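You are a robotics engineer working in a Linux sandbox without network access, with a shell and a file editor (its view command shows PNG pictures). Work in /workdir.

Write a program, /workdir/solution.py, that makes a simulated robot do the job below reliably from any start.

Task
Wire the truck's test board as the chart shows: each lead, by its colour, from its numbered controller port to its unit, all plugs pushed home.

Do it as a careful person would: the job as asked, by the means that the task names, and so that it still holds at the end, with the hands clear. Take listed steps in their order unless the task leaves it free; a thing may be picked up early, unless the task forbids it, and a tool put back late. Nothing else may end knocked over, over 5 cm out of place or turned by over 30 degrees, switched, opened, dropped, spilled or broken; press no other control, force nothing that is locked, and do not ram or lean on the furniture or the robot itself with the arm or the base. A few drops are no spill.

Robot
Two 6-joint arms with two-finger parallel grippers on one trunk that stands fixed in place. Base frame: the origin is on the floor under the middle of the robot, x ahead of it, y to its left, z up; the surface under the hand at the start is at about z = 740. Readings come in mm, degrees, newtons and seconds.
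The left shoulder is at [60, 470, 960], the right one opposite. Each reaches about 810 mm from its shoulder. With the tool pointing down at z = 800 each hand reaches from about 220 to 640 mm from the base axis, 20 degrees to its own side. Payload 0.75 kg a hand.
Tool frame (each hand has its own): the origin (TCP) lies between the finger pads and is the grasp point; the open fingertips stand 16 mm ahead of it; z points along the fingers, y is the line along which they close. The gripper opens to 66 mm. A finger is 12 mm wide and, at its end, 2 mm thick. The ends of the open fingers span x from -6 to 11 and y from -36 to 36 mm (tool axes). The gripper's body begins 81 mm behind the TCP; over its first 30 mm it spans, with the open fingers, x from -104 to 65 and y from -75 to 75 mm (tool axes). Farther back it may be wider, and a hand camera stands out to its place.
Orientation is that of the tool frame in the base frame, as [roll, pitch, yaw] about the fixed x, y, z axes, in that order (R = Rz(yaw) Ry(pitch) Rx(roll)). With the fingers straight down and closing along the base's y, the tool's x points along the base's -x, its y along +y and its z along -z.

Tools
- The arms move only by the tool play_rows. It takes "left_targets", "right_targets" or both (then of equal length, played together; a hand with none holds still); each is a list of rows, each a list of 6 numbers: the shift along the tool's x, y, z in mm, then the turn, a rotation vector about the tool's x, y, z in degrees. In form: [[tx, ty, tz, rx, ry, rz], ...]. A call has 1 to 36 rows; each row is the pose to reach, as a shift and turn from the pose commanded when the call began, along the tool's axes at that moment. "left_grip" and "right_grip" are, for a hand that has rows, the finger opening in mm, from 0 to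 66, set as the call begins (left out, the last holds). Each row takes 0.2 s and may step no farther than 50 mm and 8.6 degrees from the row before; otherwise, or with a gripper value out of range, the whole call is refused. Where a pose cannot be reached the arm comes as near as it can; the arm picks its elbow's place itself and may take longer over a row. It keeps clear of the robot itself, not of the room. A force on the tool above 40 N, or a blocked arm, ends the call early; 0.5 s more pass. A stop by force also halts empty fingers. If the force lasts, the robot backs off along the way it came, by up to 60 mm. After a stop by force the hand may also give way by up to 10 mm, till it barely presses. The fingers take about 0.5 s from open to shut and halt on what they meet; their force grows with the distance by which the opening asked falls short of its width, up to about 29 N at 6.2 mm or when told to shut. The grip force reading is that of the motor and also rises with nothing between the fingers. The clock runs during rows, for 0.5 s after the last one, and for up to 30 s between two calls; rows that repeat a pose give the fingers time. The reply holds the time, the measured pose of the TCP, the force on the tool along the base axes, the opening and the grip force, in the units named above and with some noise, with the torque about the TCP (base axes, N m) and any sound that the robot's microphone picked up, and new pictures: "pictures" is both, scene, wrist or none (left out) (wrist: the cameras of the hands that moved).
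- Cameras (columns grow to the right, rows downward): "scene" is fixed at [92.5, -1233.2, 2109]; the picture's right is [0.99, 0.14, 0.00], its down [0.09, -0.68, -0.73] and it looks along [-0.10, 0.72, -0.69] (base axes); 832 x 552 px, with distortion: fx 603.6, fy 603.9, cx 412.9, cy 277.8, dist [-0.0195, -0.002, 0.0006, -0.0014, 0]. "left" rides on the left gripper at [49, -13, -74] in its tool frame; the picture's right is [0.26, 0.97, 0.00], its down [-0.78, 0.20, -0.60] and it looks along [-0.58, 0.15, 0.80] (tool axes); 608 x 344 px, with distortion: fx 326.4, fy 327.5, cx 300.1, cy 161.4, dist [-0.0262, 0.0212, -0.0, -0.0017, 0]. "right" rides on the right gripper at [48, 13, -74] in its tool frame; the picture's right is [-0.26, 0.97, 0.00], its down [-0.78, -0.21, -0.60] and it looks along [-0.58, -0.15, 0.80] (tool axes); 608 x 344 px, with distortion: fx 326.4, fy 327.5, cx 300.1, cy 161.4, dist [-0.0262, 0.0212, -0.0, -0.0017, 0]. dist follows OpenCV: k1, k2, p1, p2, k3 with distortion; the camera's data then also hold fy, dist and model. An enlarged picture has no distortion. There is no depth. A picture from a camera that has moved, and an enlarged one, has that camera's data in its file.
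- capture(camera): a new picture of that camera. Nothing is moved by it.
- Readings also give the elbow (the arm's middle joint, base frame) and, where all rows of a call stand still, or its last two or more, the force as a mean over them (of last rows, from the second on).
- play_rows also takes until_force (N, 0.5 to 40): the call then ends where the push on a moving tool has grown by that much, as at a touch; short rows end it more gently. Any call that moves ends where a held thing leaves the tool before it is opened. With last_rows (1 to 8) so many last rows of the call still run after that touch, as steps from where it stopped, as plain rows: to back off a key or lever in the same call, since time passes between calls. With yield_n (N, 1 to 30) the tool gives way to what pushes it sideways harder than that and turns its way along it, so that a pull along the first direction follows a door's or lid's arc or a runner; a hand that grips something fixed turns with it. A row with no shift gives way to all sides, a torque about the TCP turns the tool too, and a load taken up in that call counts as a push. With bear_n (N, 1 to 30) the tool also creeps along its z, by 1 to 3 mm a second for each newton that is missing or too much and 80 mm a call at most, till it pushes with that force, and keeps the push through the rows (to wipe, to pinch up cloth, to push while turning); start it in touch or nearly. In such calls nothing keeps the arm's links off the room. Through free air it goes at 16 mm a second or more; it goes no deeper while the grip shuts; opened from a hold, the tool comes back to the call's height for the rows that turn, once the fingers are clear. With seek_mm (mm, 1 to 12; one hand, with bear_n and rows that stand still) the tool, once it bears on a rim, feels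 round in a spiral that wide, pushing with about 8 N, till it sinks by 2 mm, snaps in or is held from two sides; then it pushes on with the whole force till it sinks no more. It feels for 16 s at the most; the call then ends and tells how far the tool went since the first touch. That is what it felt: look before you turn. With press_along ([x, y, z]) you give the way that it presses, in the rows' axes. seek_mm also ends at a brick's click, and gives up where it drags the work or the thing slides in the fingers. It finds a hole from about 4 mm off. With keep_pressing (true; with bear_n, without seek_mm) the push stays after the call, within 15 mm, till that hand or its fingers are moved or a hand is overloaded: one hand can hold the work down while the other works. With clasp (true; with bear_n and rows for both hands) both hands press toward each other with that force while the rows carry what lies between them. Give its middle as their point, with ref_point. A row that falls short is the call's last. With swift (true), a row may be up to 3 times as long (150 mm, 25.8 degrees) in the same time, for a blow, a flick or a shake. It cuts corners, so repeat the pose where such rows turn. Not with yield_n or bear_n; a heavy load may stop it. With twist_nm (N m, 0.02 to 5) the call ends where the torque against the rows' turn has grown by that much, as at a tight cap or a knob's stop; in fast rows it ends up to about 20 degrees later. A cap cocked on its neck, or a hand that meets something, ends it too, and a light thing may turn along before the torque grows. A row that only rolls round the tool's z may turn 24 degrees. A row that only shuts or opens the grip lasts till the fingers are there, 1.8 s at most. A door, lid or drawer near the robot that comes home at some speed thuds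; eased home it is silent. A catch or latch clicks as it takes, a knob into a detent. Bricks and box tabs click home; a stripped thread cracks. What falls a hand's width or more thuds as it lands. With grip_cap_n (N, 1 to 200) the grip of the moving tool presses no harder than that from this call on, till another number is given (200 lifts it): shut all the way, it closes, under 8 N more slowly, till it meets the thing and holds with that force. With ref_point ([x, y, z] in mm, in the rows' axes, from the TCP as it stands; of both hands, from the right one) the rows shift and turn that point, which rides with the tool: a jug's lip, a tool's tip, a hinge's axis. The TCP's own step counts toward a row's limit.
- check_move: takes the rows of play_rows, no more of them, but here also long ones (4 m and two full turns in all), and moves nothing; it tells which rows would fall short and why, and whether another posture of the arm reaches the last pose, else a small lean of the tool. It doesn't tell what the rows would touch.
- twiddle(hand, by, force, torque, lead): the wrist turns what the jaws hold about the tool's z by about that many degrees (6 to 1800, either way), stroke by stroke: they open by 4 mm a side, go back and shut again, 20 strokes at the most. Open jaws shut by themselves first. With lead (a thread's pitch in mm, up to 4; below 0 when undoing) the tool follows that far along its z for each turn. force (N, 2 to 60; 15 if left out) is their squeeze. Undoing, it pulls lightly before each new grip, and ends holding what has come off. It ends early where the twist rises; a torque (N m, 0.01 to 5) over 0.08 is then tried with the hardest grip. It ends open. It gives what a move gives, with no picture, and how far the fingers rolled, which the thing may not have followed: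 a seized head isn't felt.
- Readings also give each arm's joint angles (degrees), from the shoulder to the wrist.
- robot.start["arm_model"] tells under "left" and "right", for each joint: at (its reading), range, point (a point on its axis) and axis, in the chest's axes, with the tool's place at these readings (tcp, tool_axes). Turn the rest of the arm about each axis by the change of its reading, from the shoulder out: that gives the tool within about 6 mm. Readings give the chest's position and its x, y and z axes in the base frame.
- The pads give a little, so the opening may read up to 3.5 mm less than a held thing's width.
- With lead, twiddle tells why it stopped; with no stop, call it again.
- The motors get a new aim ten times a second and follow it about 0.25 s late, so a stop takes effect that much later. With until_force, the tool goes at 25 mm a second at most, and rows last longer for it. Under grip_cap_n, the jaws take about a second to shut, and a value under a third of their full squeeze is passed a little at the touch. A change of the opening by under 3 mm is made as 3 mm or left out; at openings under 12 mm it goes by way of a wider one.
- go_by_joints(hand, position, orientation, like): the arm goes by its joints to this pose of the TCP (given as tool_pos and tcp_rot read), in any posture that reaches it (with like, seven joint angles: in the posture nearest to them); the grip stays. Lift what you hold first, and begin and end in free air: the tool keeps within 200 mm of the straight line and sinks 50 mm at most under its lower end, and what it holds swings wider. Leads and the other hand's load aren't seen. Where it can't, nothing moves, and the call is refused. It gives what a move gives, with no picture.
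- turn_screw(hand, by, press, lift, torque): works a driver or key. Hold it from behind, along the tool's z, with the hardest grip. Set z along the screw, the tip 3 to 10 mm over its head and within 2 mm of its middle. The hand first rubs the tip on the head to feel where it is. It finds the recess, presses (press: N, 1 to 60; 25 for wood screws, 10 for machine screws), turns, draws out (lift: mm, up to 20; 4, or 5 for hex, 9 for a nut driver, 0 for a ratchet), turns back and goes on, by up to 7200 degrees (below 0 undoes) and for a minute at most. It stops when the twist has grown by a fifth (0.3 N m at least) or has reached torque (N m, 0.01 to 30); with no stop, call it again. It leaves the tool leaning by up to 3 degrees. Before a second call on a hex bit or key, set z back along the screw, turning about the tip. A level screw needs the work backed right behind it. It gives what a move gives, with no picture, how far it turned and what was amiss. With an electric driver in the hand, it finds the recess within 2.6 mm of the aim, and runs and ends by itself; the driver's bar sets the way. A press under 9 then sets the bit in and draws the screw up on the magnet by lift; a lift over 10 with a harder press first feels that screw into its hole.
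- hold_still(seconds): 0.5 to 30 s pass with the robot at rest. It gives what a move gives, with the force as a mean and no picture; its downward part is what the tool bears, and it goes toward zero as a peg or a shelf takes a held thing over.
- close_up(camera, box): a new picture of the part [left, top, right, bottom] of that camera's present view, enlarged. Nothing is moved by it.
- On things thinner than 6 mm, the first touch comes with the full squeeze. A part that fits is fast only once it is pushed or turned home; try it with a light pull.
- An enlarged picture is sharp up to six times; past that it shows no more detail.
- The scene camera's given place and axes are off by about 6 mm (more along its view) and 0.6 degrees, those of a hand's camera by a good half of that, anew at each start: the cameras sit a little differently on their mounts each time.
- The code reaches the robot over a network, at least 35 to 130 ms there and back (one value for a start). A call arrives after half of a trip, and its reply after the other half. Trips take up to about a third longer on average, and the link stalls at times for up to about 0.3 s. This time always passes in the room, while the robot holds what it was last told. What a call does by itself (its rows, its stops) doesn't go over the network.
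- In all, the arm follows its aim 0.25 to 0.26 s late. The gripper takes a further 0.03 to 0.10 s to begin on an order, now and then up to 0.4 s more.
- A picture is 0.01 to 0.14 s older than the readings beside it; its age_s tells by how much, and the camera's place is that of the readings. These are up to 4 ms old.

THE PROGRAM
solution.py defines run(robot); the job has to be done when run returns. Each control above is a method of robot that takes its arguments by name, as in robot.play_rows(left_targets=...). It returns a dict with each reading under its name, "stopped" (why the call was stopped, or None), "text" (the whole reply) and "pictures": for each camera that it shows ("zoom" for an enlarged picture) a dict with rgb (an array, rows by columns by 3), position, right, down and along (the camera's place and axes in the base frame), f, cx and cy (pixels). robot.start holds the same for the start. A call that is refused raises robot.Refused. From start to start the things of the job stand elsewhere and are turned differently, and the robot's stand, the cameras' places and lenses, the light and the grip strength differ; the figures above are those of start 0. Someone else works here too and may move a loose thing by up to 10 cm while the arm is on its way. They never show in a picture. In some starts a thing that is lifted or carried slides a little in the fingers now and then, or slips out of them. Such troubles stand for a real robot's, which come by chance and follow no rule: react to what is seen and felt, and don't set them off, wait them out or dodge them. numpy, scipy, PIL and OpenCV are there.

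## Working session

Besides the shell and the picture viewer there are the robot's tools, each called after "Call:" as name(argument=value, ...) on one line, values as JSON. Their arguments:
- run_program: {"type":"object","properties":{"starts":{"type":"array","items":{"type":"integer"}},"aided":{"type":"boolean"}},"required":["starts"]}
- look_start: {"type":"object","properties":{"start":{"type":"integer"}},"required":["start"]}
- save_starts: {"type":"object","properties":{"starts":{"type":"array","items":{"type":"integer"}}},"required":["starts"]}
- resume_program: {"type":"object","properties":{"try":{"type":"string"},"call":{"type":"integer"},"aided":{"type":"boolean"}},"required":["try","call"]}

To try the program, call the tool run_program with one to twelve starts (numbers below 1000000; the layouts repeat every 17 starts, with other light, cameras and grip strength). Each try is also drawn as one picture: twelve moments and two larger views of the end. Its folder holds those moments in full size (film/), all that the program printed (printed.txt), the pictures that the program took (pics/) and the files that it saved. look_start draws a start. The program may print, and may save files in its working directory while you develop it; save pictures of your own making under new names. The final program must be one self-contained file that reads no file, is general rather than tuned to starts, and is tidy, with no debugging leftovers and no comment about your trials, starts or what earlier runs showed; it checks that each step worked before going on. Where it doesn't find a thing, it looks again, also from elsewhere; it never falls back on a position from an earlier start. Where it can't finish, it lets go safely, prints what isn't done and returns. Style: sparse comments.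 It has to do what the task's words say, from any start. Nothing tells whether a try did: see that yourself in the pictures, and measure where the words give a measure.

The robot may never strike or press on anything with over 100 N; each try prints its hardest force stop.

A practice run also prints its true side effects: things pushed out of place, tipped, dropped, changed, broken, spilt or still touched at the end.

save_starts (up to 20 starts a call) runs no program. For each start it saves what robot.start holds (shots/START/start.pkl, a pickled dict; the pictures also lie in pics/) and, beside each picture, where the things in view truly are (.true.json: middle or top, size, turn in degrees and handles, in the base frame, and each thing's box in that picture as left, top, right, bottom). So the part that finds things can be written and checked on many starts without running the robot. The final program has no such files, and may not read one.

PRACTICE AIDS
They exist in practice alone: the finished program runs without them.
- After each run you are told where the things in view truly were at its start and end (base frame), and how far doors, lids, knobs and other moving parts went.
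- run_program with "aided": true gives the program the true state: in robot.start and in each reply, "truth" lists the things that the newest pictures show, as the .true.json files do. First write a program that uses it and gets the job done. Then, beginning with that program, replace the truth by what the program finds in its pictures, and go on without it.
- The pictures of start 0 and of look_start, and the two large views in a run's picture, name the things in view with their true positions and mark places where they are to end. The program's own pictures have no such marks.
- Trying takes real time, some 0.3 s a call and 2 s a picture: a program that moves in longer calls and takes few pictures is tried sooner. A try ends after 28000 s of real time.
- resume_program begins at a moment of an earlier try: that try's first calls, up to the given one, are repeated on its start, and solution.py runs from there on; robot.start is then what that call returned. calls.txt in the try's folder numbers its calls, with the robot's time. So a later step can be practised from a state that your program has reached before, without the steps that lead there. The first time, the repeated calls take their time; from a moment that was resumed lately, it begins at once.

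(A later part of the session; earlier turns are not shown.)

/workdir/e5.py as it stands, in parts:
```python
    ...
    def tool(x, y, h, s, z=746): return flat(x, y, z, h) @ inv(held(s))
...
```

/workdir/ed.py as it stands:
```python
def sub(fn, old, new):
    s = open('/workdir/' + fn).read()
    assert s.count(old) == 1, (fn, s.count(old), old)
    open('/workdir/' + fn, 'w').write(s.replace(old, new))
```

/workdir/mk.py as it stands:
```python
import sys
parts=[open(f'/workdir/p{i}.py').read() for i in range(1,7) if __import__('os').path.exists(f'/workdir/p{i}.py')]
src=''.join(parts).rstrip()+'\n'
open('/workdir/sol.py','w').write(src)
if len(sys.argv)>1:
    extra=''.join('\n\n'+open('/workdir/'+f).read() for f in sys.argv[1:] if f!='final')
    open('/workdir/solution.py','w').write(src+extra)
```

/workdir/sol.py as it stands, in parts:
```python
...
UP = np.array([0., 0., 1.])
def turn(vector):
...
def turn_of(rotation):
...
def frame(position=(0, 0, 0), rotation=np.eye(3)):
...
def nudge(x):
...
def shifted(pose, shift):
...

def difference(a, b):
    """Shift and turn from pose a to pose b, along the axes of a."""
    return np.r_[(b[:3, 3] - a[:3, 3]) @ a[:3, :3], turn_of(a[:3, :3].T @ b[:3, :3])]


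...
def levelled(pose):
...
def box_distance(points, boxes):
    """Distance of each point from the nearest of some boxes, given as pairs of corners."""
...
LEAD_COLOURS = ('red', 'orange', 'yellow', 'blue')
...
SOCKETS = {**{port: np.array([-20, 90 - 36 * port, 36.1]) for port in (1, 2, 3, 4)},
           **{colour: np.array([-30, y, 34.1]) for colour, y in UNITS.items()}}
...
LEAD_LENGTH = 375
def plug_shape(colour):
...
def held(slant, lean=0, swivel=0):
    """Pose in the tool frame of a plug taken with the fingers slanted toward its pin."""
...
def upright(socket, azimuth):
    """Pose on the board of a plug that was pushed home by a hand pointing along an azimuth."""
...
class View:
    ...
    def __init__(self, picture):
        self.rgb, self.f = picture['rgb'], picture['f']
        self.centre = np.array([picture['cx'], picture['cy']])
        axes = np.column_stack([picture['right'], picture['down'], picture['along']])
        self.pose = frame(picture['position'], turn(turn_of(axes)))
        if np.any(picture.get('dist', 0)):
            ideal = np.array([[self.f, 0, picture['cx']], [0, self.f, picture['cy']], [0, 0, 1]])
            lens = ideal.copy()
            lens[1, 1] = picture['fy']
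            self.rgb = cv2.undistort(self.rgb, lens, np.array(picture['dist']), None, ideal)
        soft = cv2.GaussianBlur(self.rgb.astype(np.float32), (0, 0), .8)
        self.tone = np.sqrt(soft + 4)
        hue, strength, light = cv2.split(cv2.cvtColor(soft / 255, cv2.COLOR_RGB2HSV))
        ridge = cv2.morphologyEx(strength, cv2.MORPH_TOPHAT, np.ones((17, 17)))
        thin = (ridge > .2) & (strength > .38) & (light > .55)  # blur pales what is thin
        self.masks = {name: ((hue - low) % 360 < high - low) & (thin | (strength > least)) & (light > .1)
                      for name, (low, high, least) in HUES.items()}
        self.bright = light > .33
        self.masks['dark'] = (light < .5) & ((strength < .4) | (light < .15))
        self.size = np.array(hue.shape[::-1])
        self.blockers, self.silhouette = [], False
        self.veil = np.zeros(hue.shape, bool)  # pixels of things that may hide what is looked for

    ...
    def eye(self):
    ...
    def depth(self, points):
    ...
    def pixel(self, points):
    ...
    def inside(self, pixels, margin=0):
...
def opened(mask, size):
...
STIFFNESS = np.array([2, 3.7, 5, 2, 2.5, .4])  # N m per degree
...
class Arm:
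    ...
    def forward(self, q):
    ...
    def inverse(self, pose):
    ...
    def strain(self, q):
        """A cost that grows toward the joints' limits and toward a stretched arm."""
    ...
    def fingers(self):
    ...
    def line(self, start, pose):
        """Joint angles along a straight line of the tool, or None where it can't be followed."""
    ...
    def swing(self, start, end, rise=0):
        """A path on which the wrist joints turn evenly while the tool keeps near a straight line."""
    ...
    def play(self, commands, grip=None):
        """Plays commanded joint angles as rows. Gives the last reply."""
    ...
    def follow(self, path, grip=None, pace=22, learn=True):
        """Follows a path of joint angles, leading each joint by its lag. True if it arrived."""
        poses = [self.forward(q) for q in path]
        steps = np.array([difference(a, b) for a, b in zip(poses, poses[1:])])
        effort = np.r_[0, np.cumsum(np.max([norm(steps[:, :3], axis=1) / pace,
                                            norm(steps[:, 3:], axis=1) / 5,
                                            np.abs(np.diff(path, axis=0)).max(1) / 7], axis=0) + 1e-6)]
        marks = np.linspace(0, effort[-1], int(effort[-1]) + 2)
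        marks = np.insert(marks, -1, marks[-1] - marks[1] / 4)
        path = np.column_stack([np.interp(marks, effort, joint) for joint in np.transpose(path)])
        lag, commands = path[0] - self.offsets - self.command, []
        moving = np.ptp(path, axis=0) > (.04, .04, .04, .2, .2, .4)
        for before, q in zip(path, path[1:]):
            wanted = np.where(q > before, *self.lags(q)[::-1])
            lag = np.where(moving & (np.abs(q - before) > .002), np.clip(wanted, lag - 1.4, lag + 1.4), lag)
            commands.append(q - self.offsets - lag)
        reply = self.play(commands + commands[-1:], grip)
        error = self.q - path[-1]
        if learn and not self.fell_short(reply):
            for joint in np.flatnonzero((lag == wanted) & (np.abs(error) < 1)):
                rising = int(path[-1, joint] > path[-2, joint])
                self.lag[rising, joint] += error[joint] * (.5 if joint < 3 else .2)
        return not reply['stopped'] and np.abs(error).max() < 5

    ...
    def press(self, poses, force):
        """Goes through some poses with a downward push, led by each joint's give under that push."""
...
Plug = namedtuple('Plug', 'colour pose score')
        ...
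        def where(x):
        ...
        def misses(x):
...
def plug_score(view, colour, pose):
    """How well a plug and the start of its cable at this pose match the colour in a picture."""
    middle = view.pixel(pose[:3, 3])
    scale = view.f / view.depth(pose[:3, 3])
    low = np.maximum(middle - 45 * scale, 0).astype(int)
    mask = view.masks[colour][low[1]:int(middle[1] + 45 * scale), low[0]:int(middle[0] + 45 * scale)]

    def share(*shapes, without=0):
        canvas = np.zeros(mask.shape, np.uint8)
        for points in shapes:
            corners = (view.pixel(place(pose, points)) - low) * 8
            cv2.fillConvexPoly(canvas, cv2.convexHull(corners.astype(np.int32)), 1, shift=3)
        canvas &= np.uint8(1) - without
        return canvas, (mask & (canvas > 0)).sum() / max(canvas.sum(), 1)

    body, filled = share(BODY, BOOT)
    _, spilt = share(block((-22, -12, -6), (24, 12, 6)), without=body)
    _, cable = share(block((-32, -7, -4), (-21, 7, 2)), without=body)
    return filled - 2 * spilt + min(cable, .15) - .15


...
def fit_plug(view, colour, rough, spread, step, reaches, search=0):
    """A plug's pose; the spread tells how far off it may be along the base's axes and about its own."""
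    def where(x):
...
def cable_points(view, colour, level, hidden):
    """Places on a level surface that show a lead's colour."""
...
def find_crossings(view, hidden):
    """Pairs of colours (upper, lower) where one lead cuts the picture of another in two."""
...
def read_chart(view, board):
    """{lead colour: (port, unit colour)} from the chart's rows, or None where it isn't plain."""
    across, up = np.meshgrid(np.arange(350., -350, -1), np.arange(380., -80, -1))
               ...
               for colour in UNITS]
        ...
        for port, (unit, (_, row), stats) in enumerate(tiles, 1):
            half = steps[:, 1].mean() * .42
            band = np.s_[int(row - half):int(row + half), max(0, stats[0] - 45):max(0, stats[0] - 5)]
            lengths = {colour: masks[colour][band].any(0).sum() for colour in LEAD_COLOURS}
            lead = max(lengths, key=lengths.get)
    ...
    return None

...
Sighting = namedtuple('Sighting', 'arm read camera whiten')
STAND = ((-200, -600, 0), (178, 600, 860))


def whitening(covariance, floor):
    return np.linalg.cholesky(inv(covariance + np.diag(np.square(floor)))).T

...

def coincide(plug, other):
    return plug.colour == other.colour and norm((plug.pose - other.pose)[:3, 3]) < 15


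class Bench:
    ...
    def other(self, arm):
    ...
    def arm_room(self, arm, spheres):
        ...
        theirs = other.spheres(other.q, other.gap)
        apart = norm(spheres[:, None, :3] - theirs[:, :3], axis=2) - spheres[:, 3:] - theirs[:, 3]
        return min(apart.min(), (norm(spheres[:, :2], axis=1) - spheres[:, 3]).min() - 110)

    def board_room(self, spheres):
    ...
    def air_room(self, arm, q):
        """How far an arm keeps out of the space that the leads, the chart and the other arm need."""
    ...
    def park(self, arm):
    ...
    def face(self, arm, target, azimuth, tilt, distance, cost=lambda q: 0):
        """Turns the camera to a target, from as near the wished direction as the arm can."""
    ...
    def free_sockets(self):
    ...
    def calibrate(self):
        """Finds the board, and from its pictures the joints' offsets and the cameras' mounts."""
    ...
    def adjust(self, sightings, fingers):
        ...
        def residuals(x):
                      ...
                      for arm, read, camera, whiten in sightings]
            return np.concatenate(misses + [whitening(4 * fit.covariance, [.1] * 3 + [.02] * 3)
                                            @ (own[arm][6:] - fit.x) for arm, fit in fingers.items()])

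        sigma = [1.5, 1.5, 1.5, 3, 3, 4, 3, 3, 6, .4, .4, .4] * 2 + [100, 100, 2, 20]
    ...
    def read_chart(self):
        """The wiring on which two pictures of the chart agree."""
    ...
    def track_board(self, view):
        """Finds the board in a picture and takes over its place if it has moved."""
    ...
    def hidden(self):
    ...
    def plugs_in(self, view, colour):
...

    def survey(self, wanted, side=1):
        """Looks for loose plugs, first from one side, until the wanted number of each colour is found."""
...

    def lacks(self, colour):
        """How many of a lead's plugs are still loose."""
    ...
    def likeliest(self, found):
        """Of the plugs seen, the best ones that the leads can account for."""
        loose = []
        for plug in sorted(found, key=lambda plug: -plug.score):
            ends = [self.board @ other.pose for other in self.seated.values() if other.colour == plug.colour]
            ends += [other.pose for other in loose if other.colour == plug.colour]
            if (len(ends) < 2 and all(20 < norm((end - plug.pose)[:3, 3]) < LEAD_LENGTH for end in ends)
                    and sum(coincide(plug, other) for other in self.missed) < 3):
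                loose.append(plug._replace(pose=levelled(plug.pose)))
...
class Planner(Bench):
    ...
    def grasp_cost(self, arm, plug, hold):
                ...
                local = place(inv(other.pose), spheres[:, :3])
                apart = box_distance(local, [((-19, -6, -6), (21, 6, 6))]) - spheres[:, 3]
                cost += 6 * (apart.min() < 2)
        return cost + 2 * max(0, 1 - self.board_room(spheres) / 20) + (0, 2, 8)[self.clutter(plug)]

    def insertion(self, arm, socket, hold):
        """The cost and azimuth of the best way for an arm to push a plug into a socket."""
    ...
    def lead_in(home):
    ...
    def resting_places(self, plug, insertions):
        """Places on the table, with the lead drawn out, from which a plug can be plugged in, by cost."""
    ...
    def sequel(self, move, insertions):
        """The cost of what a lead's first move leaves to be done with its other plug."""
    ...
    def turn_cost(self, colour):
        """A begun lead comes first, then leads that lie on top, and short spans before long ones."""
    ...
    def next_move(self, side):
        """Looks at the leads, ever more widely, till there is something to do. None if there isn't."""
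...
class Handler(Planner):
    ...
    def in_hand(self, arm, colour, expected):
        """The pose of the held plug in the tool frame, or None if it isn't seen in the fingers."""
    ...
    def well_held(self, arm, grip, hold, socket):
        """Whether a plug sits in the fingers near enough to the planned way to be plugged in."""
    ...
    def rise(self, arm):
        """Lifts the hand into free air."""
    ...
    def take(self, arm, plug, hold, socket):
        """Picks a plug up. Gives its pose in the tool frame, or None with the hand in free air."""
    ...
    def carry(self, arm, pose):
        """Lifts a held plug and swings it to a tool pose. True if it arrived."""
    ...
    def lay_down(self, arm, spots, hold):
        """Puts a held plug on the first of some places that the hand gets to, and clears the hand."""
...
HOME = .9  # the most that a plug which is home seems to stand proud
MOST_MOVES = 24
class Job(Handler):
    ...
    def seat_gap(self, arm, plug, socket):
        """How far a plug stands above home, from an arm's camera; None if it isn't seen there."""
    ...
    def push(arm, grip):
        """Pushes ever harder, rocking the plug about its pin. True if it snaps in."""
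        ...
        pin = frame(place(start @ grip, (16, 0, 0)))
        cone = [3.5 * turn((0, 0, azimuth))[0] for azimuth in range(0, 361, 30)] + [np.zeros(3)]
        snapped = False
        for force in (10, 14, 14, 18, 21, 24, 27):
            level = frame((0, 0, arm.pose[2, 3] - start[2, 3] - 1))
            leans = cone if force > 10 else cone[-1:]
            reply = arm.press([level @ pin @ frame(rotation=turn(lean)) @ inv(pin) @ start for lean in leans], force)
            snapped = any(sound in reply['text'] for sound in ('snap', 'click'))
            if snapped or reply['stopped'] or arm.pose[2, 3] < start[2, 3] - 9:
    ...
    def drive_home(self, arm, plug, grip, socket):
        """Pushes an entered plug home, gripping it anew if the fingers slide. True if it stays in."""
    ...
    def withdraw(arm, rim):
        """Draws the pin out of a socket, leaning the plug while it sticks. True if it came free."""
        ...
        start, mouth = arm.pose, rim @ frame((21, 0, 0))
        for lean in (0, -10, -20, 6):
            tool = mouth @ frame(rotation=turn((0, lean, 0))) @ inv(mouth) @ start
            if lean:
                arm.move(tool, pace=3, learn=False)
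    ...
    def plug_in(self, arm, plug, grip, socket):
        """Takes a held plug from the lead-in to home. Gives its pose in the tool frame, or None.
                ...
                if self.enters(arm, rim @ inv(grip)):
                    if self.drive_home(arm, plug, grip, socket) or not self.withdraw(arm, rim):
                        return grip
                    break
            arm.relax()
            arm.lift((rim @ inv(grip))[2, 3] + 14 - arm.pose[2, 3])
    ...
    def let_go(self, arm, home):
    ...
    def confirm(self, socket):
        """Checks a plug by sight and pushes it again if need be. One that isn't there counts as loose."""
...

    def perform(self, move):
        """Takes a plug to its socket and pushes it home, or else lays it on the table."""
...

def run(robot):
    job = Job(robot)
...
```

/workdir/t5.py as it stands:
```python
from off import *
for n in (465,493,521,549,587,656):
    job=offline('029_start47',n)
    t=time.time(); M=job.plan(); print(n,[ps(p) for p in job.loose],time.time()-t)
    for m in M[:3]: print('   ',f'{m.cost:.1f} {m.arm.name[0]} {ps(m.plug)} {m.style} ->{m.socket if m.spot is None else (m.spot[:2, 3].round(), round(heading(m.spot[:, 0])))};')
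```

View /workdir/v/a.png

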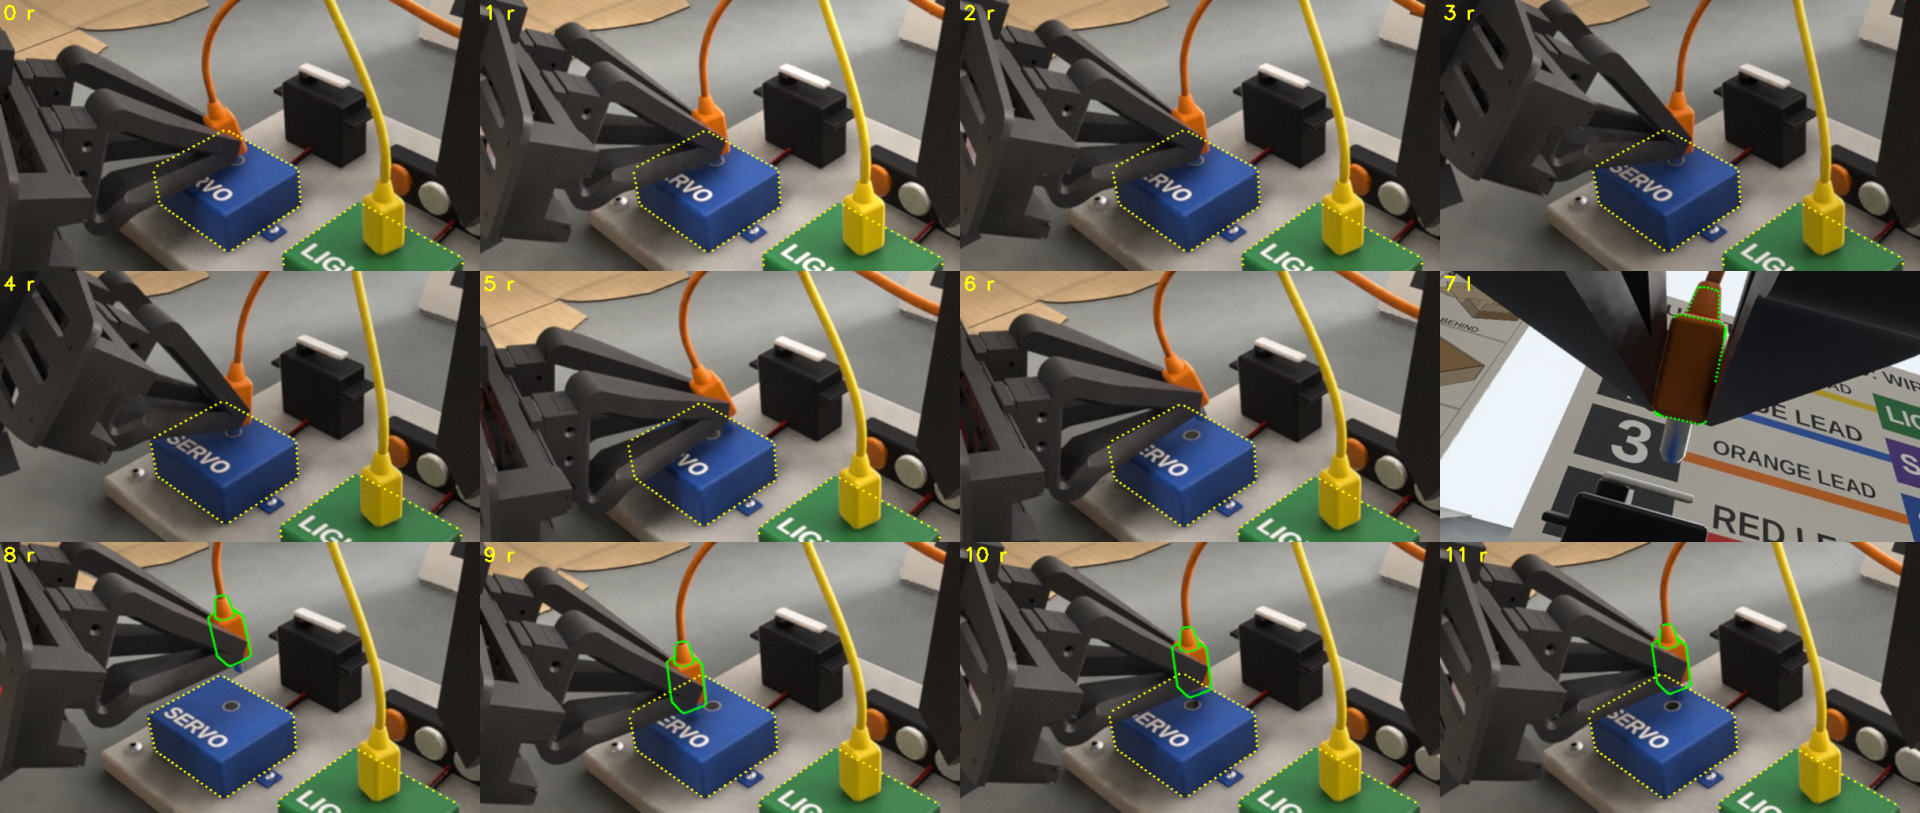

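```bash
cd /workdir && python - <<'E'
from ed import sub
sub('p6.py','''                    if self.drive_home(arm, plug, grip, socket) or not self.withdraw(arm, rim):
                        return grip
                    break
''','''                    stays = self.drive_home(arm, plug, grip, socket) or not self.withdraw(arm, rim)
                    return grip if stays else None
''')
sub('p6.py',"        for lean in (0, -10, -20, 6):","        for lean in (0, -10, -20, 6, 12):")
E
python mk.py; python -m pyflakes sol.py 2>&1 | head; python -m pycodestyle --version; python - <<'E'
import re,ast
src=open('/workdir/sol.py').read()
L=src.split('\n')
print(len(L), [sum(len(l)>n for l in L) for n in (100,105,110,120)])
names=set()
for n in ast.walk(ast.parse(src)):
    if isinstance(n,(ast.FunctionDef,ast.ClassDef)): names.add(n.name)
    if isinstance(n,ast.Name) and isinstance(n.ctx,ast.Store): names.add(n.id)
    if isinstance(n,ast.Attribute) and isinstance(n.ctx,ast.Store): names.add(n.attr)
    if isinstance(n,ast.arg): names.add(n.arg)
print([n for n in names if len(re.findall(r'\b'+n+r'\b',src))<2])
for i,l in enumerate(L,1):
    if len(l)>100: print(i,len(l),l.strip()[:200])
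E
```

```text
python3.13: No module named pyflakes
1626 [59, 28, 11, 1]
['run']
186 105 self.masks = {name: ((hue - low) % 360 < high - low) & (thin | (strength > least)) & (light > .1)
289 103 if not self.inside(pixels).all() or self.f * (self.eye - spot)[2] < .4 * self.depth(spot) ** 2:
381 103 self.given_mount = frame((48.65, -13 * self.side, -73.3 + .6 * self.side), turn(turn_of(axes)))
432 103 links = np.vstack([np.linspace(wrist, elbow, 7)[1:], np.linspace(elbow, self.shoulder, 6)[1:]])
507 101 """A path on which the wrist joints turn evenly while the tool keeps near a straight line."""
541 103 np.abs(np.diff(path, axis=0)).max(1) / 7], axis=0) + 1e-6)]
549 108 lag = np.where(moving & (np.abs(q - before) > .002), np.clip(wanted, lag - 1.4, lag + 1.4), lag)
573 101 """Goes through some poses with a downward push, led by each joint's give under that push."""
575 109 lever = np.array([self.forward(q + d)[2, 3] - self.pose[2, 3] for d in np.eye(6)]) / np.radians(1000)
578 106 commands = [self.inverse(pose) - self.offsets - lag - lever * force / STIFFNESS for pose in poses]
579 107 return self.play([*np.linspace(self.command, commands[0], 4)[1:-1], *commands, *commands[-1:] * 2])
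603 105 """The camera's shift and turn on its mount, from pairs of views in which only the fingers differ."""
650 103 guesses.append((np.sum(misses(x) ** 2) + np.sum((x[6:] / 3) ** 2) - 10 * len(pairs), where(x)))
677 101 mask = view.masks[colour][low[1]:int(middle[1] + 45 * scale), low[0]:int(middle[0] + 45 * scale)]
694 102 """Where a plug that shows at a pixel would lie, on the table or on the board; None if nowhere."""
704 104 """A plug's pose; the spread tells how far off it may be along the base's axes and about its own."""
731 105 pose = fit_plug(view, colour, rough, spread, 1.5, (max(3, 4 * scale), max(3, 2 * scale), 2)).pose
756 117 _, labels, stats, _ = cv2.connectedComponentsWithStats(opened(view.masks[colour] & free, 3).astype(np.uint8))
784 101 band = np.s_[int(row - half):int(row + half), max(0, stats[0] - 45):max(0, stats[0] - 5)]
843 101 """How far an arm keeps out of the space that the leads, the chart and the other arm need."""
858 104 if all(self.air_room(arm, step) > least and arm.strain(step) < np.inf for step in path[1:]):
915 108 for y, azimuth, tilt, distance in ((40, -70, 10, 330), (110, -90, -25, 330), (60, -10, 30, 280),
935 102 @ (own[arm][6:] - fit.x) for arm, fit in fingers.items()])
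993 106 """Looks for loose plugs, first from one side, until the wanted number of each colour is found."""
1001 107 [(back - 90, 40, 0, -10, 300), (back - 90, 190, 0, -10, 300), (back, 120, -45, -15, 330)],
1007 105 if not self.face(arm, (x, y * arm.side, self.level), azimuth * arm.side, tilt, distance):
1012 107 views += [arm.view((x, along * arm.side, self.level), 2.5) for along in (150, 50, -50)]
1013 108 self.crossings += [c for view in views[1:] for c in find_crossings(view, self.hidden())]
1014 105 for view, colour in itertools.product(views, [c for c in LEAD_COLOURS if self.lacks(c)]):
1017 101 [self.cables[colour], cable_points(view, colour, self.level, self.hidden())])
1031 109 ends = [self.board @ other.pose for other in self.seated.values() if other.colour == plug.colour]
1033 104 if (len(ends) < 2 and all(20 < norm((end - plug.pose)[:3, 3]) < LEAD_LENGTH for end in ends)
1072 108 """The tool pose for a grasp, raised a little where the board is in the way; None if it won't do."""
1140 105 """Places on the table, with the lead drawn out, from which a plug can be plugged in, by cost."""
1182 101 """A begun lead comes first, then leads that lie on top, and short spans before long ones."""
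1201 102 sequels[move.socket] = self.sequel(move, insertions) + self.turn_cost(plug.colour)
1206 103 """Looks at the leads, ever more widely, till there is something to do. None if there isn't."""
1225 115 found = [other for other in self.plugs_in(view, plug.colour) if norm((other.pose - plug.pose)[:3, 3]) < 30]
1229 112 self.cables = {colour: cable_points(view, colour, self.level, self.hidden()) for colour in LEAD_COLOURS}
1232 110 return plug._replace(pose=levelled(fit_plug(view, plug.colour, plug.pose, spread, 1, (6, 4, 3)).pose))
1240 110 fits = [view.fit(plug_shape(colour), lambda x: view.tool @ expected @ frame((along, 0, 0)) @ nudge(x),
1241 101 (4, .7, 1.5, 1, 3, 1), 1, (12, 7, 4, 3), search=24) for along in (0, -7, 7)]
1279 115 above = [arm.inverse(shifted(tool, UP * (self.level + height - tool[2, 3]))) for height in (185, 150, 115)]
1307 111 grip = self.in_hand(arm, plug.colour, hold @ frame((0, 0, tool[2, 3] - grasped[2, 3])))
1322 112 return min(min(self.board_room(spheres), (spheres[:, 2] - spheres[:, 3]).min() - self.level - 8, 12)
1326 103 path = max((arm.swing(arm.q, arm.inverse(pose), rise) for rise in (15, 45, 80, 120)), key=room)
1330 102 """Puts a held plug on the first of some places that the hand gets to, and clears the hand."""
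1351 105 self.holders = {}  # socket: the arm that pushed its plug, and that plug's pose in the tool frame
1400 108 fits = [fit_plug(view, plug.colour, shifted(home, gap * UP), (.4, .4, 3, 15, 2, 2), 1, (8, 5, 3, 3))
1418 101 """Lowers the pin from the tool pose at which it would touch the rim. True if it sinks in."""
1437 117 reply = arm.press([level @ pin @ frame(rotation=turn(lean)) @ inv(pin) @ start for lean in leans], force)
1447 102 """Pushes an entered plug home, gripping it anew if the fingers slide. True if it stays in."""
1519 107 return [shifted(tool, home[:3, 2] * back + up * UP) for back, up in ((12, 4), (60, 26), (100, 56))]
1557 106 """Checks a plug by sight and pushes it again if need be. One that isn't there counts as loose."""
1582 113 grip = self.plug_in(arm, plug, grip, socket) if self.well_held(arm, grip, hold, socket) else None
1585 109 self.seated[socket], self.holders[socket] = plug, (arm, frame(hold[:3, 3], grip[:3, :3]))
1593 117 self.lay_down(arm, spots + [spot for _, spot in self.resting_places(move.plug, {})] + [move.plug.pose], hold)
1600 122 doubtful = [socket for socket in sorted(SOCKETS, key=lambda s: SOCKETS[s][1]) if not self.confirm(socket)]
1616 120 return [f'the {colour} lead is not home in ' + (f'port {socket}' if socket == ends[0] else f'the {socket} unit')
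python3.13: No module named pycodestyle
```

```bash
cd /workdir && mkdir -p old/v30 && cp p?.py old/v30/ && python - <<'E'
from ed import sub
sub('p2.py','''        thin = (ridge > .2) & (strength > .38) & (light > .55)  # blur pales what is thin
        self.masks = {name: ((hue - low) % 360 < high - low) & (thin | (strength > least)) & (light > .1)
''','''        thin = (ridge > .2) & (strength > .38) & (light > .55)  # blur pales what is thin
        strength = np.where(light > .1, strength, 0)
        self.masks = {name: ((hue - low) % 360 < high - low) & (thin | (strength > least))
''')
sub('p2.py','''        if not self.inside(pixels).all() or self.f * (self.eye - spot)[2] < .4 * self.depth(spot) ** 2:
''','''        coarse = self.f * (self.eye - spot)[2] < .4 * self.depth(spot) ** 2
        if coarse or not self.inside(pixels).all():
''')
sub('p3.py','''        self.given_mount = frame((48.65, -13 * self.side, -73.3 + .6 * self.side), turn(turn_of(axes)))
''','''        eye = (48.65, -13 * self.side, -73.3 + .6 * self.side)
        self.given_mount = frame(eye, turn(turn_of(axes)))
''')
sub('p3.py','''        links = np.vstack([np.linspace(wrist, elbow, 7)[1:], np.linspace(elbow, self.shoulder, 6)[1:]])
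''','''        links = np.vstack([np.linspace(wrist, elbow, 7)[1:],
                           np.linspace(elbow, self.shoulder, 6)[1:]])
''')
sub('p3.py','"""A path on which the wrist joints turn evenly while the tool keeps near a straight line."""','"""A path on which the wrist turns evenly while the tool keeps near a straight line."""')
sub('p3.py','''        effort = np.r_[0, np.cumsum(np.max([norm(steps[:, :3], axis=1) / pace,
                                            norm(steps[:, 3:], axis=1) / 5,
                                            np.abs(np.diff(path, axis=0)).max(1) / 7], axis=0) + 1e-6)]
''','''        rows = np.max([norm(steps[:, :3], axis=1) / pace, norm(steps[:, 3:], axis=1) / 5,
                       np.abs(np.diff(path, axis=0)).max(1) / 7], axis=0)
        effort = np.r_[0, np.cumsum(rows + 1e-6)]
''')
sub('p3.py','''            lag = np.where(moving & (np.abs(q - before) > .002), np.clip(wanted, lag - 1.4, lag + 1.4), lag)
''','''            turning = moving & (np.abs(q - before) > .002)
            lag = np.where(turning, np.clip(wanted, lag - 1.4, lag + 1.4), lag)
''')
sub('p3.py','''        """Goes through some poses with a downward push, led by each joint's give under that push."""
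        q = self.q
        lever = np.array([self.forward(q + d)[2, 3] - self.pose[2, 3] for d in np.eye(6)]) / np.radians(1000)
''','''        """Goes through some poses with a downward push, led by each joint's give under it."""
        q, height = self.q, self.pose[2, 3]
        lever = np.array([self.forward(q + d)[2, 3] - height for d in np.eye(6)]) / np.radians(1000)
''')
sub('p3.py','''        commands = [self.inverse(pose) - self.offsets - lag - lever * force / STIFFNESS for pose in poses]
        return self.play([*np.linspace(self.command, commands[0], 4)[1:-1], *commands, *commands[-1:] * 2])
''','''        give = lever * force / STIFFNESS
        commands = [self.inverse(pose) - self.offsets - lag - give for pose in poses]
        onset = np.linspace(self.command, commands[0], 4)[1:-1]
        return self.play([*onset, *commands, *commands[-1:] * 2])
''')
sub('p4.py','"""The camera\'s shift and turn on its mount, from pairs of views in which only the fingers differ."""','"""The camera\'s shift and turn on its mount, from pairs of views that differ in the grip."""')
sub('p4.py','''        guesses.append((np.sum(misses(x) ** 2) + np.sum((x[6:] / 3) ** 2) - 10 * len(pairs), where(x)))
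''','''        cost = np.sum(misses(x) ** 2) + np.sum((x[6:] / 3) ** 2) - 10 * len(pairs)
        guesses.append((cost, where(x)))
''')
sub('p4.py','''    middle = view.pixel(pose[:3, 3])
    scale = view.f / view.depth(pose[:3, 3])
    low = np.maximum(middle - 45 * scale, 0).astype(int)
    mask = view.masks[colour][low[1]:int(middle[1] + 45 * scale), low[0]:int(middle[0] + 45 * scale)]
''','''    middle, half = view.pixel(pose[:3, 3]), 45 * view.f / view.depth(pose[:3, 3])
    low, high = np.maximum([middle - half, middle + half], 0).astype(int)
    mask = view.masks[colour][low[1]:high[1], low[0]:high[0]]
    if mask.size == 0:
        return 0
''')
sub('p4.py','"""Where a plug that shows at a pixel would lie, on the table or on the board; None if nowhere."""','"""Where a plug that shows at a pixel would lie, on the table or on the board, or None."""')
sub('p4.py','"""A plug\'s pose; the spread tells how far off it may be along the base\'s axes and about its own."""','"""A plug\'s pose. The spread is its doubt along the base\'s axes and about its own."""')
sub('p4.py','''        pose = fit_plug(view, colour, rough, spread, 1.5, (max(3, 4 * scale), max(3, 2 * scale), 2)).pose
''','''        reaches = (max(3, 4 * scale), max(3, 2 * scale), 2)
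        pose = fit_plug(view, colour, rough, spread, 1.5, reaches).pose
''')
sub('p4.py','''        _, labels, stats, _ = cv2.connectedComponentsWithStats(opened(view.masks[colour] & free, 3).astype(np.uint8))
''','''        mask = opened(view.masks[colour] & free, 3)
        _, labels, stats, _ = cv2.connectedComponentsWithStats(mask.astype(np.uint8))
''')
sub('p4.py','''            half = steps[:, 1].mean() * .42
            band = np.s_[int(row - half):int(row + half), max(0, stats[0] - 45):max(0, stats[0] - 5)]
''','''            half, left = steps[:, 1].mean() * .42, stats[0]
            band = np.s_[int(row - half):int(row + half), max(0, left - 45):max(0, left - 5)]
''')
sub('p5.py','"""How far an arm keeps out of the space that the leads, the chart and the other arm need."""','"""How far an arm keeps from the space that the leads, the chart and the other arm need."""')
sub('p5.py','''            if all(self.air_room(arm, step) > least and arm.strain(step) < np.inf for step in path[1:]):
''','''            if all(self.air_room(arm, at) > least and arm.strain(at) < np.inf for at in path[1:]):
''')
sub('p5.py','''            for y, azimuth, tilt, distance in ((40, -70, 10, 330), (110, -90, -25, 330), (60, -10, 30, 280),
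                                               (150, 0, 0, 280), (110, 90, -25, 330)):
''','''            for y, azimuth, tilt, distance in BOARD_LOOKS:
''')
sub('p5.py','''STAND = ((-200, -600, 0), (178, 600, 860))
''','''STAND = ((-200, -600, 0), (178, 600, 860))
# For the left hand: y of the target on the board, the hand's azimuth and tilt, and the distance.
BOARD_LOOKS = ((40, -70, 10, 330), (110, -90, -25, 330), (60, -10, 30, 280), (150, 0, 0, 280),
               (110, 90, -25, 330))
''')
sub('p5.py','''            return np.concatenate(misses + [whitening(4 * fit.covariance, [.1] * 3 + [.02] * 3)
                                            @ (own[arm][6:] - fit.x) for arm, fit in fingers.items()])
''','''            misses += [whitening(4 * fit.covariance, [.1] * 3 + [.02] * 3) @ (own[arm][6:] - fit.x)
                       for arm, fit in fingers.items()]
            return np.concatenate(misses)
''')
old=open('p5.py').read(); a=old.index('    def survey(self'); b=old.index('    def lacks(self')
sub('p5.py',old[a:b],'''    def table_looks(self):
        """Rounds of looks for the left hand: x and y of the target, azimuth, tilt and distance."""
        back = self.board[0, 3]
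        middle = (back + 180) / 2
        return [[(middle, 40, -90, -15, 380), (middle, 230, 90, -25, 400)],
                [(middle + 130, 280, 90, -25, 380), (middle - 60, 140, -90, -25, 300)],
                [(back - 90, 40, 0, -10, 300), (back - 90, 190, 0, -10, 300),
                 (back, 120, -45, -15, 330)],
                [(middle + 60, 120, 0, -10, 300), (middle, 450, 90, -20, 380)]]

    def survey(self, wanted, side=1):
        """Looks for loose plugs, first from one side, till it has so many of each colour."""
        found, self.crossings = [], []
        self.cables = {colour: np.zeros((0, 3)) for colour in LEAD_COLOURS}
        piled = sum(count > 0 for count in wanted.values()) > 1
        rounds = self.table_looks()
        for looks, arm in itertools.product(rounds, self.arms[::side]):
            self.park(self.other(arm))
            for look in looks:
                (x, y, azimuth, tilt, distance), s = look, arm.side
                if not self.face(arm, (x, y * s, self.level), azimuth * s, tilt, distance):
                    continue
                views = [arm.view()]
                self.track_board(views[0])
                for along in (150, 50, -50) if piled and look == rounds[0][0] else ():
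                    views.append(arm.view((x, along * s, self.level), 2.5))
                    self.crossings += find_crossings(views[-1], self.hidden())
                for view, colour in itertools.product(views, filter(self.lacks, LEAD_COLOURS)):
                    found += self.plugs_in(view, colour)
                    points = cable_points(view, colour, self.level, self.hidden())
                    self.cables[colour] = np.vstack([self.cables[colour], points])
                self.loose = self.likeliest(found)
                if all(sum(plug.colour == colour for plug in self.loose) >= count
                       for colour, count in wanted.items()) and (not piled or s != side):
                    return

''')
sub('p5.py','''        loose = []
        for plug in sorted(found, key=lambda plug: -plug.score):
            ends = [self.board @ other.pose for other in self.seated.values() if other.colour == plug.colour]
            ends += [other.pose for other in loose if other.colour == plug.colour]
            if (len(ends) < 2 and all(20 < norm((end - plug.pose)[:3, 3]) < LEAD_LENGTH for end in ends)
''','''        fixed = [plug._replace(pose=self.board @ plug.pose) for plug in self.seated.values()]
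        loose = []
        for plug in sorted(found, key=lambda plug: -plug.score):
            spans = [apart(plug, other) for other in fixed + loose if other.colour == plug.colour]
            if (len(spans) < 2 and all(20 < span < LEAD_LENGTH for span in spans)
''')
sub('p5.py','''def coincide(plug, other):
    return plug.colour == other.colour and norm((plug.pose - other.pose)[:3, 3]) < 15
''','''def apart(plug, other):
    return norm((plug.pose - other.pose)[:3, 3])


def coincide(plug, other):
    return plug.colour == other.colour and apart(plug, other) < 15
''')
sub('p5.py','''        apart = norm(spheres[:, None, :3] - theirs[:, :3], axis=2) - spheres[:, 3:] - theirs[:, 3]
        return min(apart.min(),''','''        gaps = norm(spheres[:, None, :3] - theirs[:, :3], axis=2) - spheres[:, 3:] - theirs[:, 3]
        return min(gaps.min(),''')
sub('p6.py','''                apart = box_distance(local, [((-19, -6, -6), (21, 6, 6))]) - spheres[:, 3]
                cost += 6 * (apart.min() < 2)
''','''                gaps = box_distance(local, [((-19, -6, -6), (21, 6, 6))]) - spheres[:, 3]
                cost += 6 * (gaps.min() < 2)
''')
sub('p6.py','"""The tool pose for a grasp, raised a little where the board is in the way; None if it won\'t do."""','"""The tool pose for a grasp, raised a little where the board is in the way, or None."""')
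sub('p6.py','"""Places on the table, with the lead drawn out, from which a plug can be plugged in, by cost."""','"""Places with the lead drawn out from which a plug can be plugged in, by cost."""')
sub('p6.py','"""A begun lead comes first, then leads that lie on top, and short spans before long ones."""','"""A begun lead comes first, then leads that lie on top, and short spans before long."""')
sub('p6.py','''                    sequels[move.socket] = self.sequel(move, insertions) + self.turn_cost(plug.colour)
                options.append(move._replace(cost=move.cost + sequels[move.socket]))
''','''                    sequels[move.socket] = self.sequel(move, insertions)
                cost = move.cost + sequels[move.socket] + self.turn_cost(plug.colour)
                options.append(move._replace(cost=cost))
''')
sub('p6.py','"""Looks at the leads, ever more widely, till there is something to do. None if there isn\'t."""','"""Looks at the leads, ever more widely, till there is a move. None if there isn\'t."""')
sub('p6.py','''        found = [other for other in self.plugs_in(view, plug.colour) if norm((other.pose - plug.pose)[:3, 3]) < 30]
''','''        found = [other for other in self.plugs_in(view, plug.colour) if apart(plug, other) < 30]
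''')
sub('p6.py','''        self.cables = {colour: cable_points(view, colour, self.level, self.hidden()) for colour in LEAD_COLOURS}
''','''        self.cables = {colour: cable_points(view, colour, self.level, self.hidden())
                       for colour in LEAD_COLOURS}
''')
sub('p6.py','''        return plug._replace(pose=levelled(fit_plug(view, plug.colour, plug.pose, spread, 1, (6, 4, 3)).pose))
''','''        fit = fit_plug(view, plug.colour, plug.pose, spread, 1, (6, 4, 3))
        return plug._replace(pose=levelled(fit.pose))
''')
sub('p6.py','''        fits = [view.fit(plug_shape(colour), lambda x: view.tool @ expected @ frame((along, 0, 0)) @ nudge(x),
                         (4, .7, 1.5, 1, 3, 1), 1, (12, 7, 4, 3), search=24) for along in (0, -7, 7)]
''','''        guesses = [view.tool @ expected @ frame((along, 0, 0)) for along in (0, -7, 7)]
        fits = [view.fit(plug_shape(colour), lambda x: guess @ nudge(x), (4, .7, 1.5, 1, 3, 1), 1,
                         (12, 7, 4, 3), search=24) for guess in guesses]
''')
sub('p6.py','''        above = [arm.inverse(shifted(tool, UP * (self.level + height - tool[2, 3]))) for height in (185, 150, 115)]
''','''        above = [arm.inverse(shifted(tool, UP * (self.level + height - tool[2, 3])))
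                 for height in (185, 150, 115)]
''')
sub('p6.py','''                        grip = self.in_hand(arm, plug.colour, hold @ frame((0, 0, tool[2, 3] - grasped[2, 3])))
''','''                        expected = hold @ frame((0, 0, tool[2, 3] - grasped[2, 3]))
                        grip = self.in_hand(arm, plug.colour, expected)
''')
sub('p6.py','''            return min(min(self.board_room(spheres), (spheres[:, 2] - spheres[:, 3]).min() - self.level - 8, 12)
                       for spheres in (arm.spheres(q, 12) for q in path[1:]))
''','''            spheres = np.vstack([arm.spheres(q, 12) for q in path[1:]])
            height = (spheres[:, 2] - spheres[:, 3]).min() - self.level
            return min(self.board_room(spheres), height - 8, 12)
''')
sub('p6.py','''        path = max((arm.swing(arm.q, arm.inverse(pose), rise) for rise in (15, 45, 80, 120)), key=room)
''','''        paths = [arm.swing(arm.q, arm.inverse(pose), rise) for rise in (15, 45, 80, 120)]
        path = max(paths, key=room)
''')
sub('p6.py','"""Puts a held plug on the first of some places that the hand gets to, and clears the hand."""','"""Puts a held plug on the first of some places that the hand gets to, and lets go."""')
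sub('p6.py',"  # socket: the arm that pushed its plug, and that plug's pose in the tool frame","  # socket: the arm that pushed its plug, and the way to hold that plug")
sub('p6.py','''        fits = [fit_plug(view, plug.colour, shifted(home, gap * UP), (.4, .4, 3, 15, 2, 2), 1, (8, 5, 3, 3))
                for gap in (0, 3, 6, 9)]
''','''        fits = [fit_plug(view, plug.colour, shifted(home, gap * UP), (.4, .4, 3, 15, 2, 2), 1,
                         (8, 5, 3, 3)) for gap in (0, 3, 6, 9)]
''')
sub('p6.py','"""Lowers the pin from the tool pose at which it would touch the rim. True if it sinks in."""','"""Lowers the pin past the tool pose at which it would touch the rim. True if it sinks."""')
sub('p6.py','''        snapped = False
        for force in (10, 14, 14, 18, 21, 24, 27):
            level = frame((0, 0, arm.pose[2, 3] - start[2, 3] - 1))
            leans = cone if force > 10 else cone[-1:]
            reply = arm.press([level @ pin @ frame(rotation=turn(lean)) @ inv(pin) @ start for lean in leans], force)
''','''        rocking = [pivoted(start, pin, lean) for lean in cone]
        for force in (10, 14, 14, 18, 21, 24, 27):
            sink = (arm.pose[2, 3] - start[2, 3] - 1) * UP
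            poses = rocking if force > 10 else [start]
            reply = arm.press([shifted(pose, sink) for pose in poses], force)
''')
sub('p6.py','''        cone = [3.5 * turn((0, 0, azimuth))[0] for azimuth in range(0, 361, 30)] + [np.zeros(3)]
        rocking = [pivoted(start, pin, lean) for lean in cone]
''','''        cone = [3.5 * turn((0, 0, azimuth))[0] for azimuth in range(0, 361, 30)]
        rocking = [pivoted(start, pin, lean) for lean in cone] + [start]
''')
sub('p6.py',"            tool = mouth @ frame(rotation=turn((0, lean, 0))) @ inv(mouth) @ start\n","            tool = pivoted(start, mouth, (0, lean, 0))\n")
sub('p1.py','''def difference(a, b):''','''def pivoted(pose, pivot, vector):
    return pivot @ frame(rotation=turn(vector)) @ inv(pivot) @ pose


def difference(a, b):''')
sub('p6.py','"""Pushes an entered plug home, gripping it anew if the fingers slide. True if it stays in."""','"""Pushes an entered plug home, gripping it anew if the fingers slide. True if it is in."""')
sub('p6.py','''        return [shifted(tool, home[:3, 2] * back + up * UP) for back, up in ((12, 4), (60, 26), (100, 56))]
''','''        return [shifted(tool, home[:3, 2] * back + up * UP)
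                for back, up in ((12, 4), (60, 26), (100, 56))]
''')
sub('p6.py','"""Checks a plug by sight and pushes it again if need be. One that isn\'t there counts as loose."""','"""Checks a plug by sight and pushes it again if need be. One that is gone is loose."""')
old=open('p6.py').read(); a=old.index('    def perform(self'); b=old.index('def run(robot)')
sub('p6.py',old[a:b],'''    def deliver(self, move, grip):
        """Carries a held plug to its socket, plugs it in and checks it. False if it isn't in."""
        arm, socket, hold = move.arm, move.socket, held(*move.style)
        cost, azimuth = self.insertion(arm, socket, grip)
        if cost == np.inf:
            cost, azimuth = self.insertion(arm, socket, hold)
        plug = Plug(move.plug.colour, upright(socket, azimuth), 1)
        home = self.board @ plug.pose
        if cost == np.inf or not self.carry(arm, self.lead_in(home) @ inv(grip)):
            return False
        seen = self.in_hand(arm, plug.colour, grip)
        grip = grip if seen is None else seen
        if not self.well_held(arm, grip, hold, socket):
            return False
        grip = self.plug_in(arm, plug, grip, socket)
        if grip is None:
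            return False
        self.let_go(arm, home)
        self.seated[socket], self.holders[socket] = plug, (arm, frame(hold[:3, 3], grip[:3, :3]))
        gap = self.seat_gap(self.other(arm), plug, socket)
        self.park(self.other(arm))
        self.rise(arm)
        if gap is None or gap > HOME:
            self.confirm(socket)
        return True

    def perform(self, move):
        """Takes a plug and plugs it in, or else lays it on the table."""
        self.tried.append(move)
        hold, detour = held(*move.style), move.socket is None
        grip = self.take(move.arm, move.plug, hold, move.socket)
        if grip is not None and (detour or not self.deliver(move, grip)):
            spots = [spot for _, spot in self.resting_places(move.plug, {})]
            self.lay_down(move.arm, [move.spot] * detour + spots + [move.plug.pose], hold)

    def wire(self):
        """Plugs in all leads and looks them over. Gives the sockets that aren't done."""
        side, doubtful = 1, []
        for _ in range(MOST_MOVES):
            if not self.free_sockets():
                in_line = sorted(SOCKETS, key=lambda socket: SOCKETS[socket][1])
                doubtful = [socket for socket in in_line if not self.confirm(socket)]
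            move = self.next_move(side) if self.free_sockets() else None
            if move is None:
                break
            self.perform(move)
            side = move.arm.side
        return doubtful + self.free_sockets()

    def work(self):
        """Does the job. Gives what isn't done."""
        if not any(self.calibrate() for _ in range(3)):
            return ['the test board was not found, so no lead is plugged in']
        self.wiring = self.read_chart()
        if not self.wiring:
            return ['the chart could not be read, so no lead is plugged in']
        undone = self.wire()
        return [f'the {colour} lead is not home in {name}'
                for colour, (port, unit) in self.wiring.items()
                for socket, name in ((port, f'port {port}'), (unit, f'the {unit} unit'))
                if socket in undone]


''')
E
python mk.py; awk 'length>100{print FNR": "length": "$0}' sol.py; python t5.py | grep -v "^\[" | head -8; sed -n '/def __init__(self, picture)/,/self.veil = /p' p2.py
```

```text
465 ['orange(261,-37,744 -84 s0.63)', 'orange(230,304,744 94 s0.51)'] 0.49790453910827637
    37.0 l orange(261,-37,744 -84 s0.63) (28, 25, 0) ->(array([296., -75.]), -80);
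    37.1 l orange(261,-37,744 -84 s0.63) (14, 25, 0) ->(array([349., -25.]), -70);
    37.7 r orange(261,-37,744 -84 s0.63) (-28, 0, 0) ->(array([296., -75.]), -80);
493 ['orange(234,343,744 57 s0.56)', 'orange(277,33,744 -60 s0.52)'] 0.5815939903259277
    36.3 r orange(277,33,744 -60 s0.52) (0, 0, 0) ->(array([307., -70.]), -80);
    36.5 r orange(277,33,744 -60 s0.52) (0, 0, 0) ->(array([378., -51.]), -70);
    36.5 r orange(277,33,744 -60 s0.52) (0, 0, 0) ->(array([295.,  -1.]), -80);
    def __init__(self, picture):
        self.rgb, self.f = picture['rgb'], picture['f']
        self.centre = np.array([picture['cx'], picture['cy']])
        axes = np.column_stack([picture['right'], picture['down'], picture['along']])
        self.pose = frame(picture['position'], turn(turn_of(axes)))
        if np.any(picture.get('dist', 0)):
            ideal = np.array([[self.f, 0, picture['cx']], [0, self.f, picture['cy']], [0, 0, 1]])
            lens = ideal.copy()
            lens[1, 1] = picture['fy']
            self.rgb = cv2.undistort(self.rgb, lens, np.array(picture['dist']), None, ideal)
        soft = cv2.GaussianBlur(self.rgb.astype(np.float32), (0, 0), .8)
        self.tone = np.sqrt(soft + 4)
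        hue, strength, light = cv2.split(cv2.cvtColor(soft / 255, cv2.COLOR_RGB2HSV))
        ridge = cv2.morphologyEx(strength, cv2.MORPH_TOPHAT, np.ones((17, 17)))
        thin = (ridge > .2) & (strength > .38) & (light > .55)  # blur pales what is thin
        strength = np.where(light > .1, strength, 0)
        self.masks = {name: ((hue - low) % 360 < high - low) & (thin | (strength > least))
                      for name, (low, high, least) in HUES.items()}
        self.bright = light > .33
        self.masks['dark'] = (light < .5) & ((strength < .4) | (light < .15))
        self.size = np.array(hue.shape[::-1])
        self.blockers, self.silhouette = [], False
        self.veil = np.zeros(hue.shape, bool)  # pixels of things that may hide what is looked for
```

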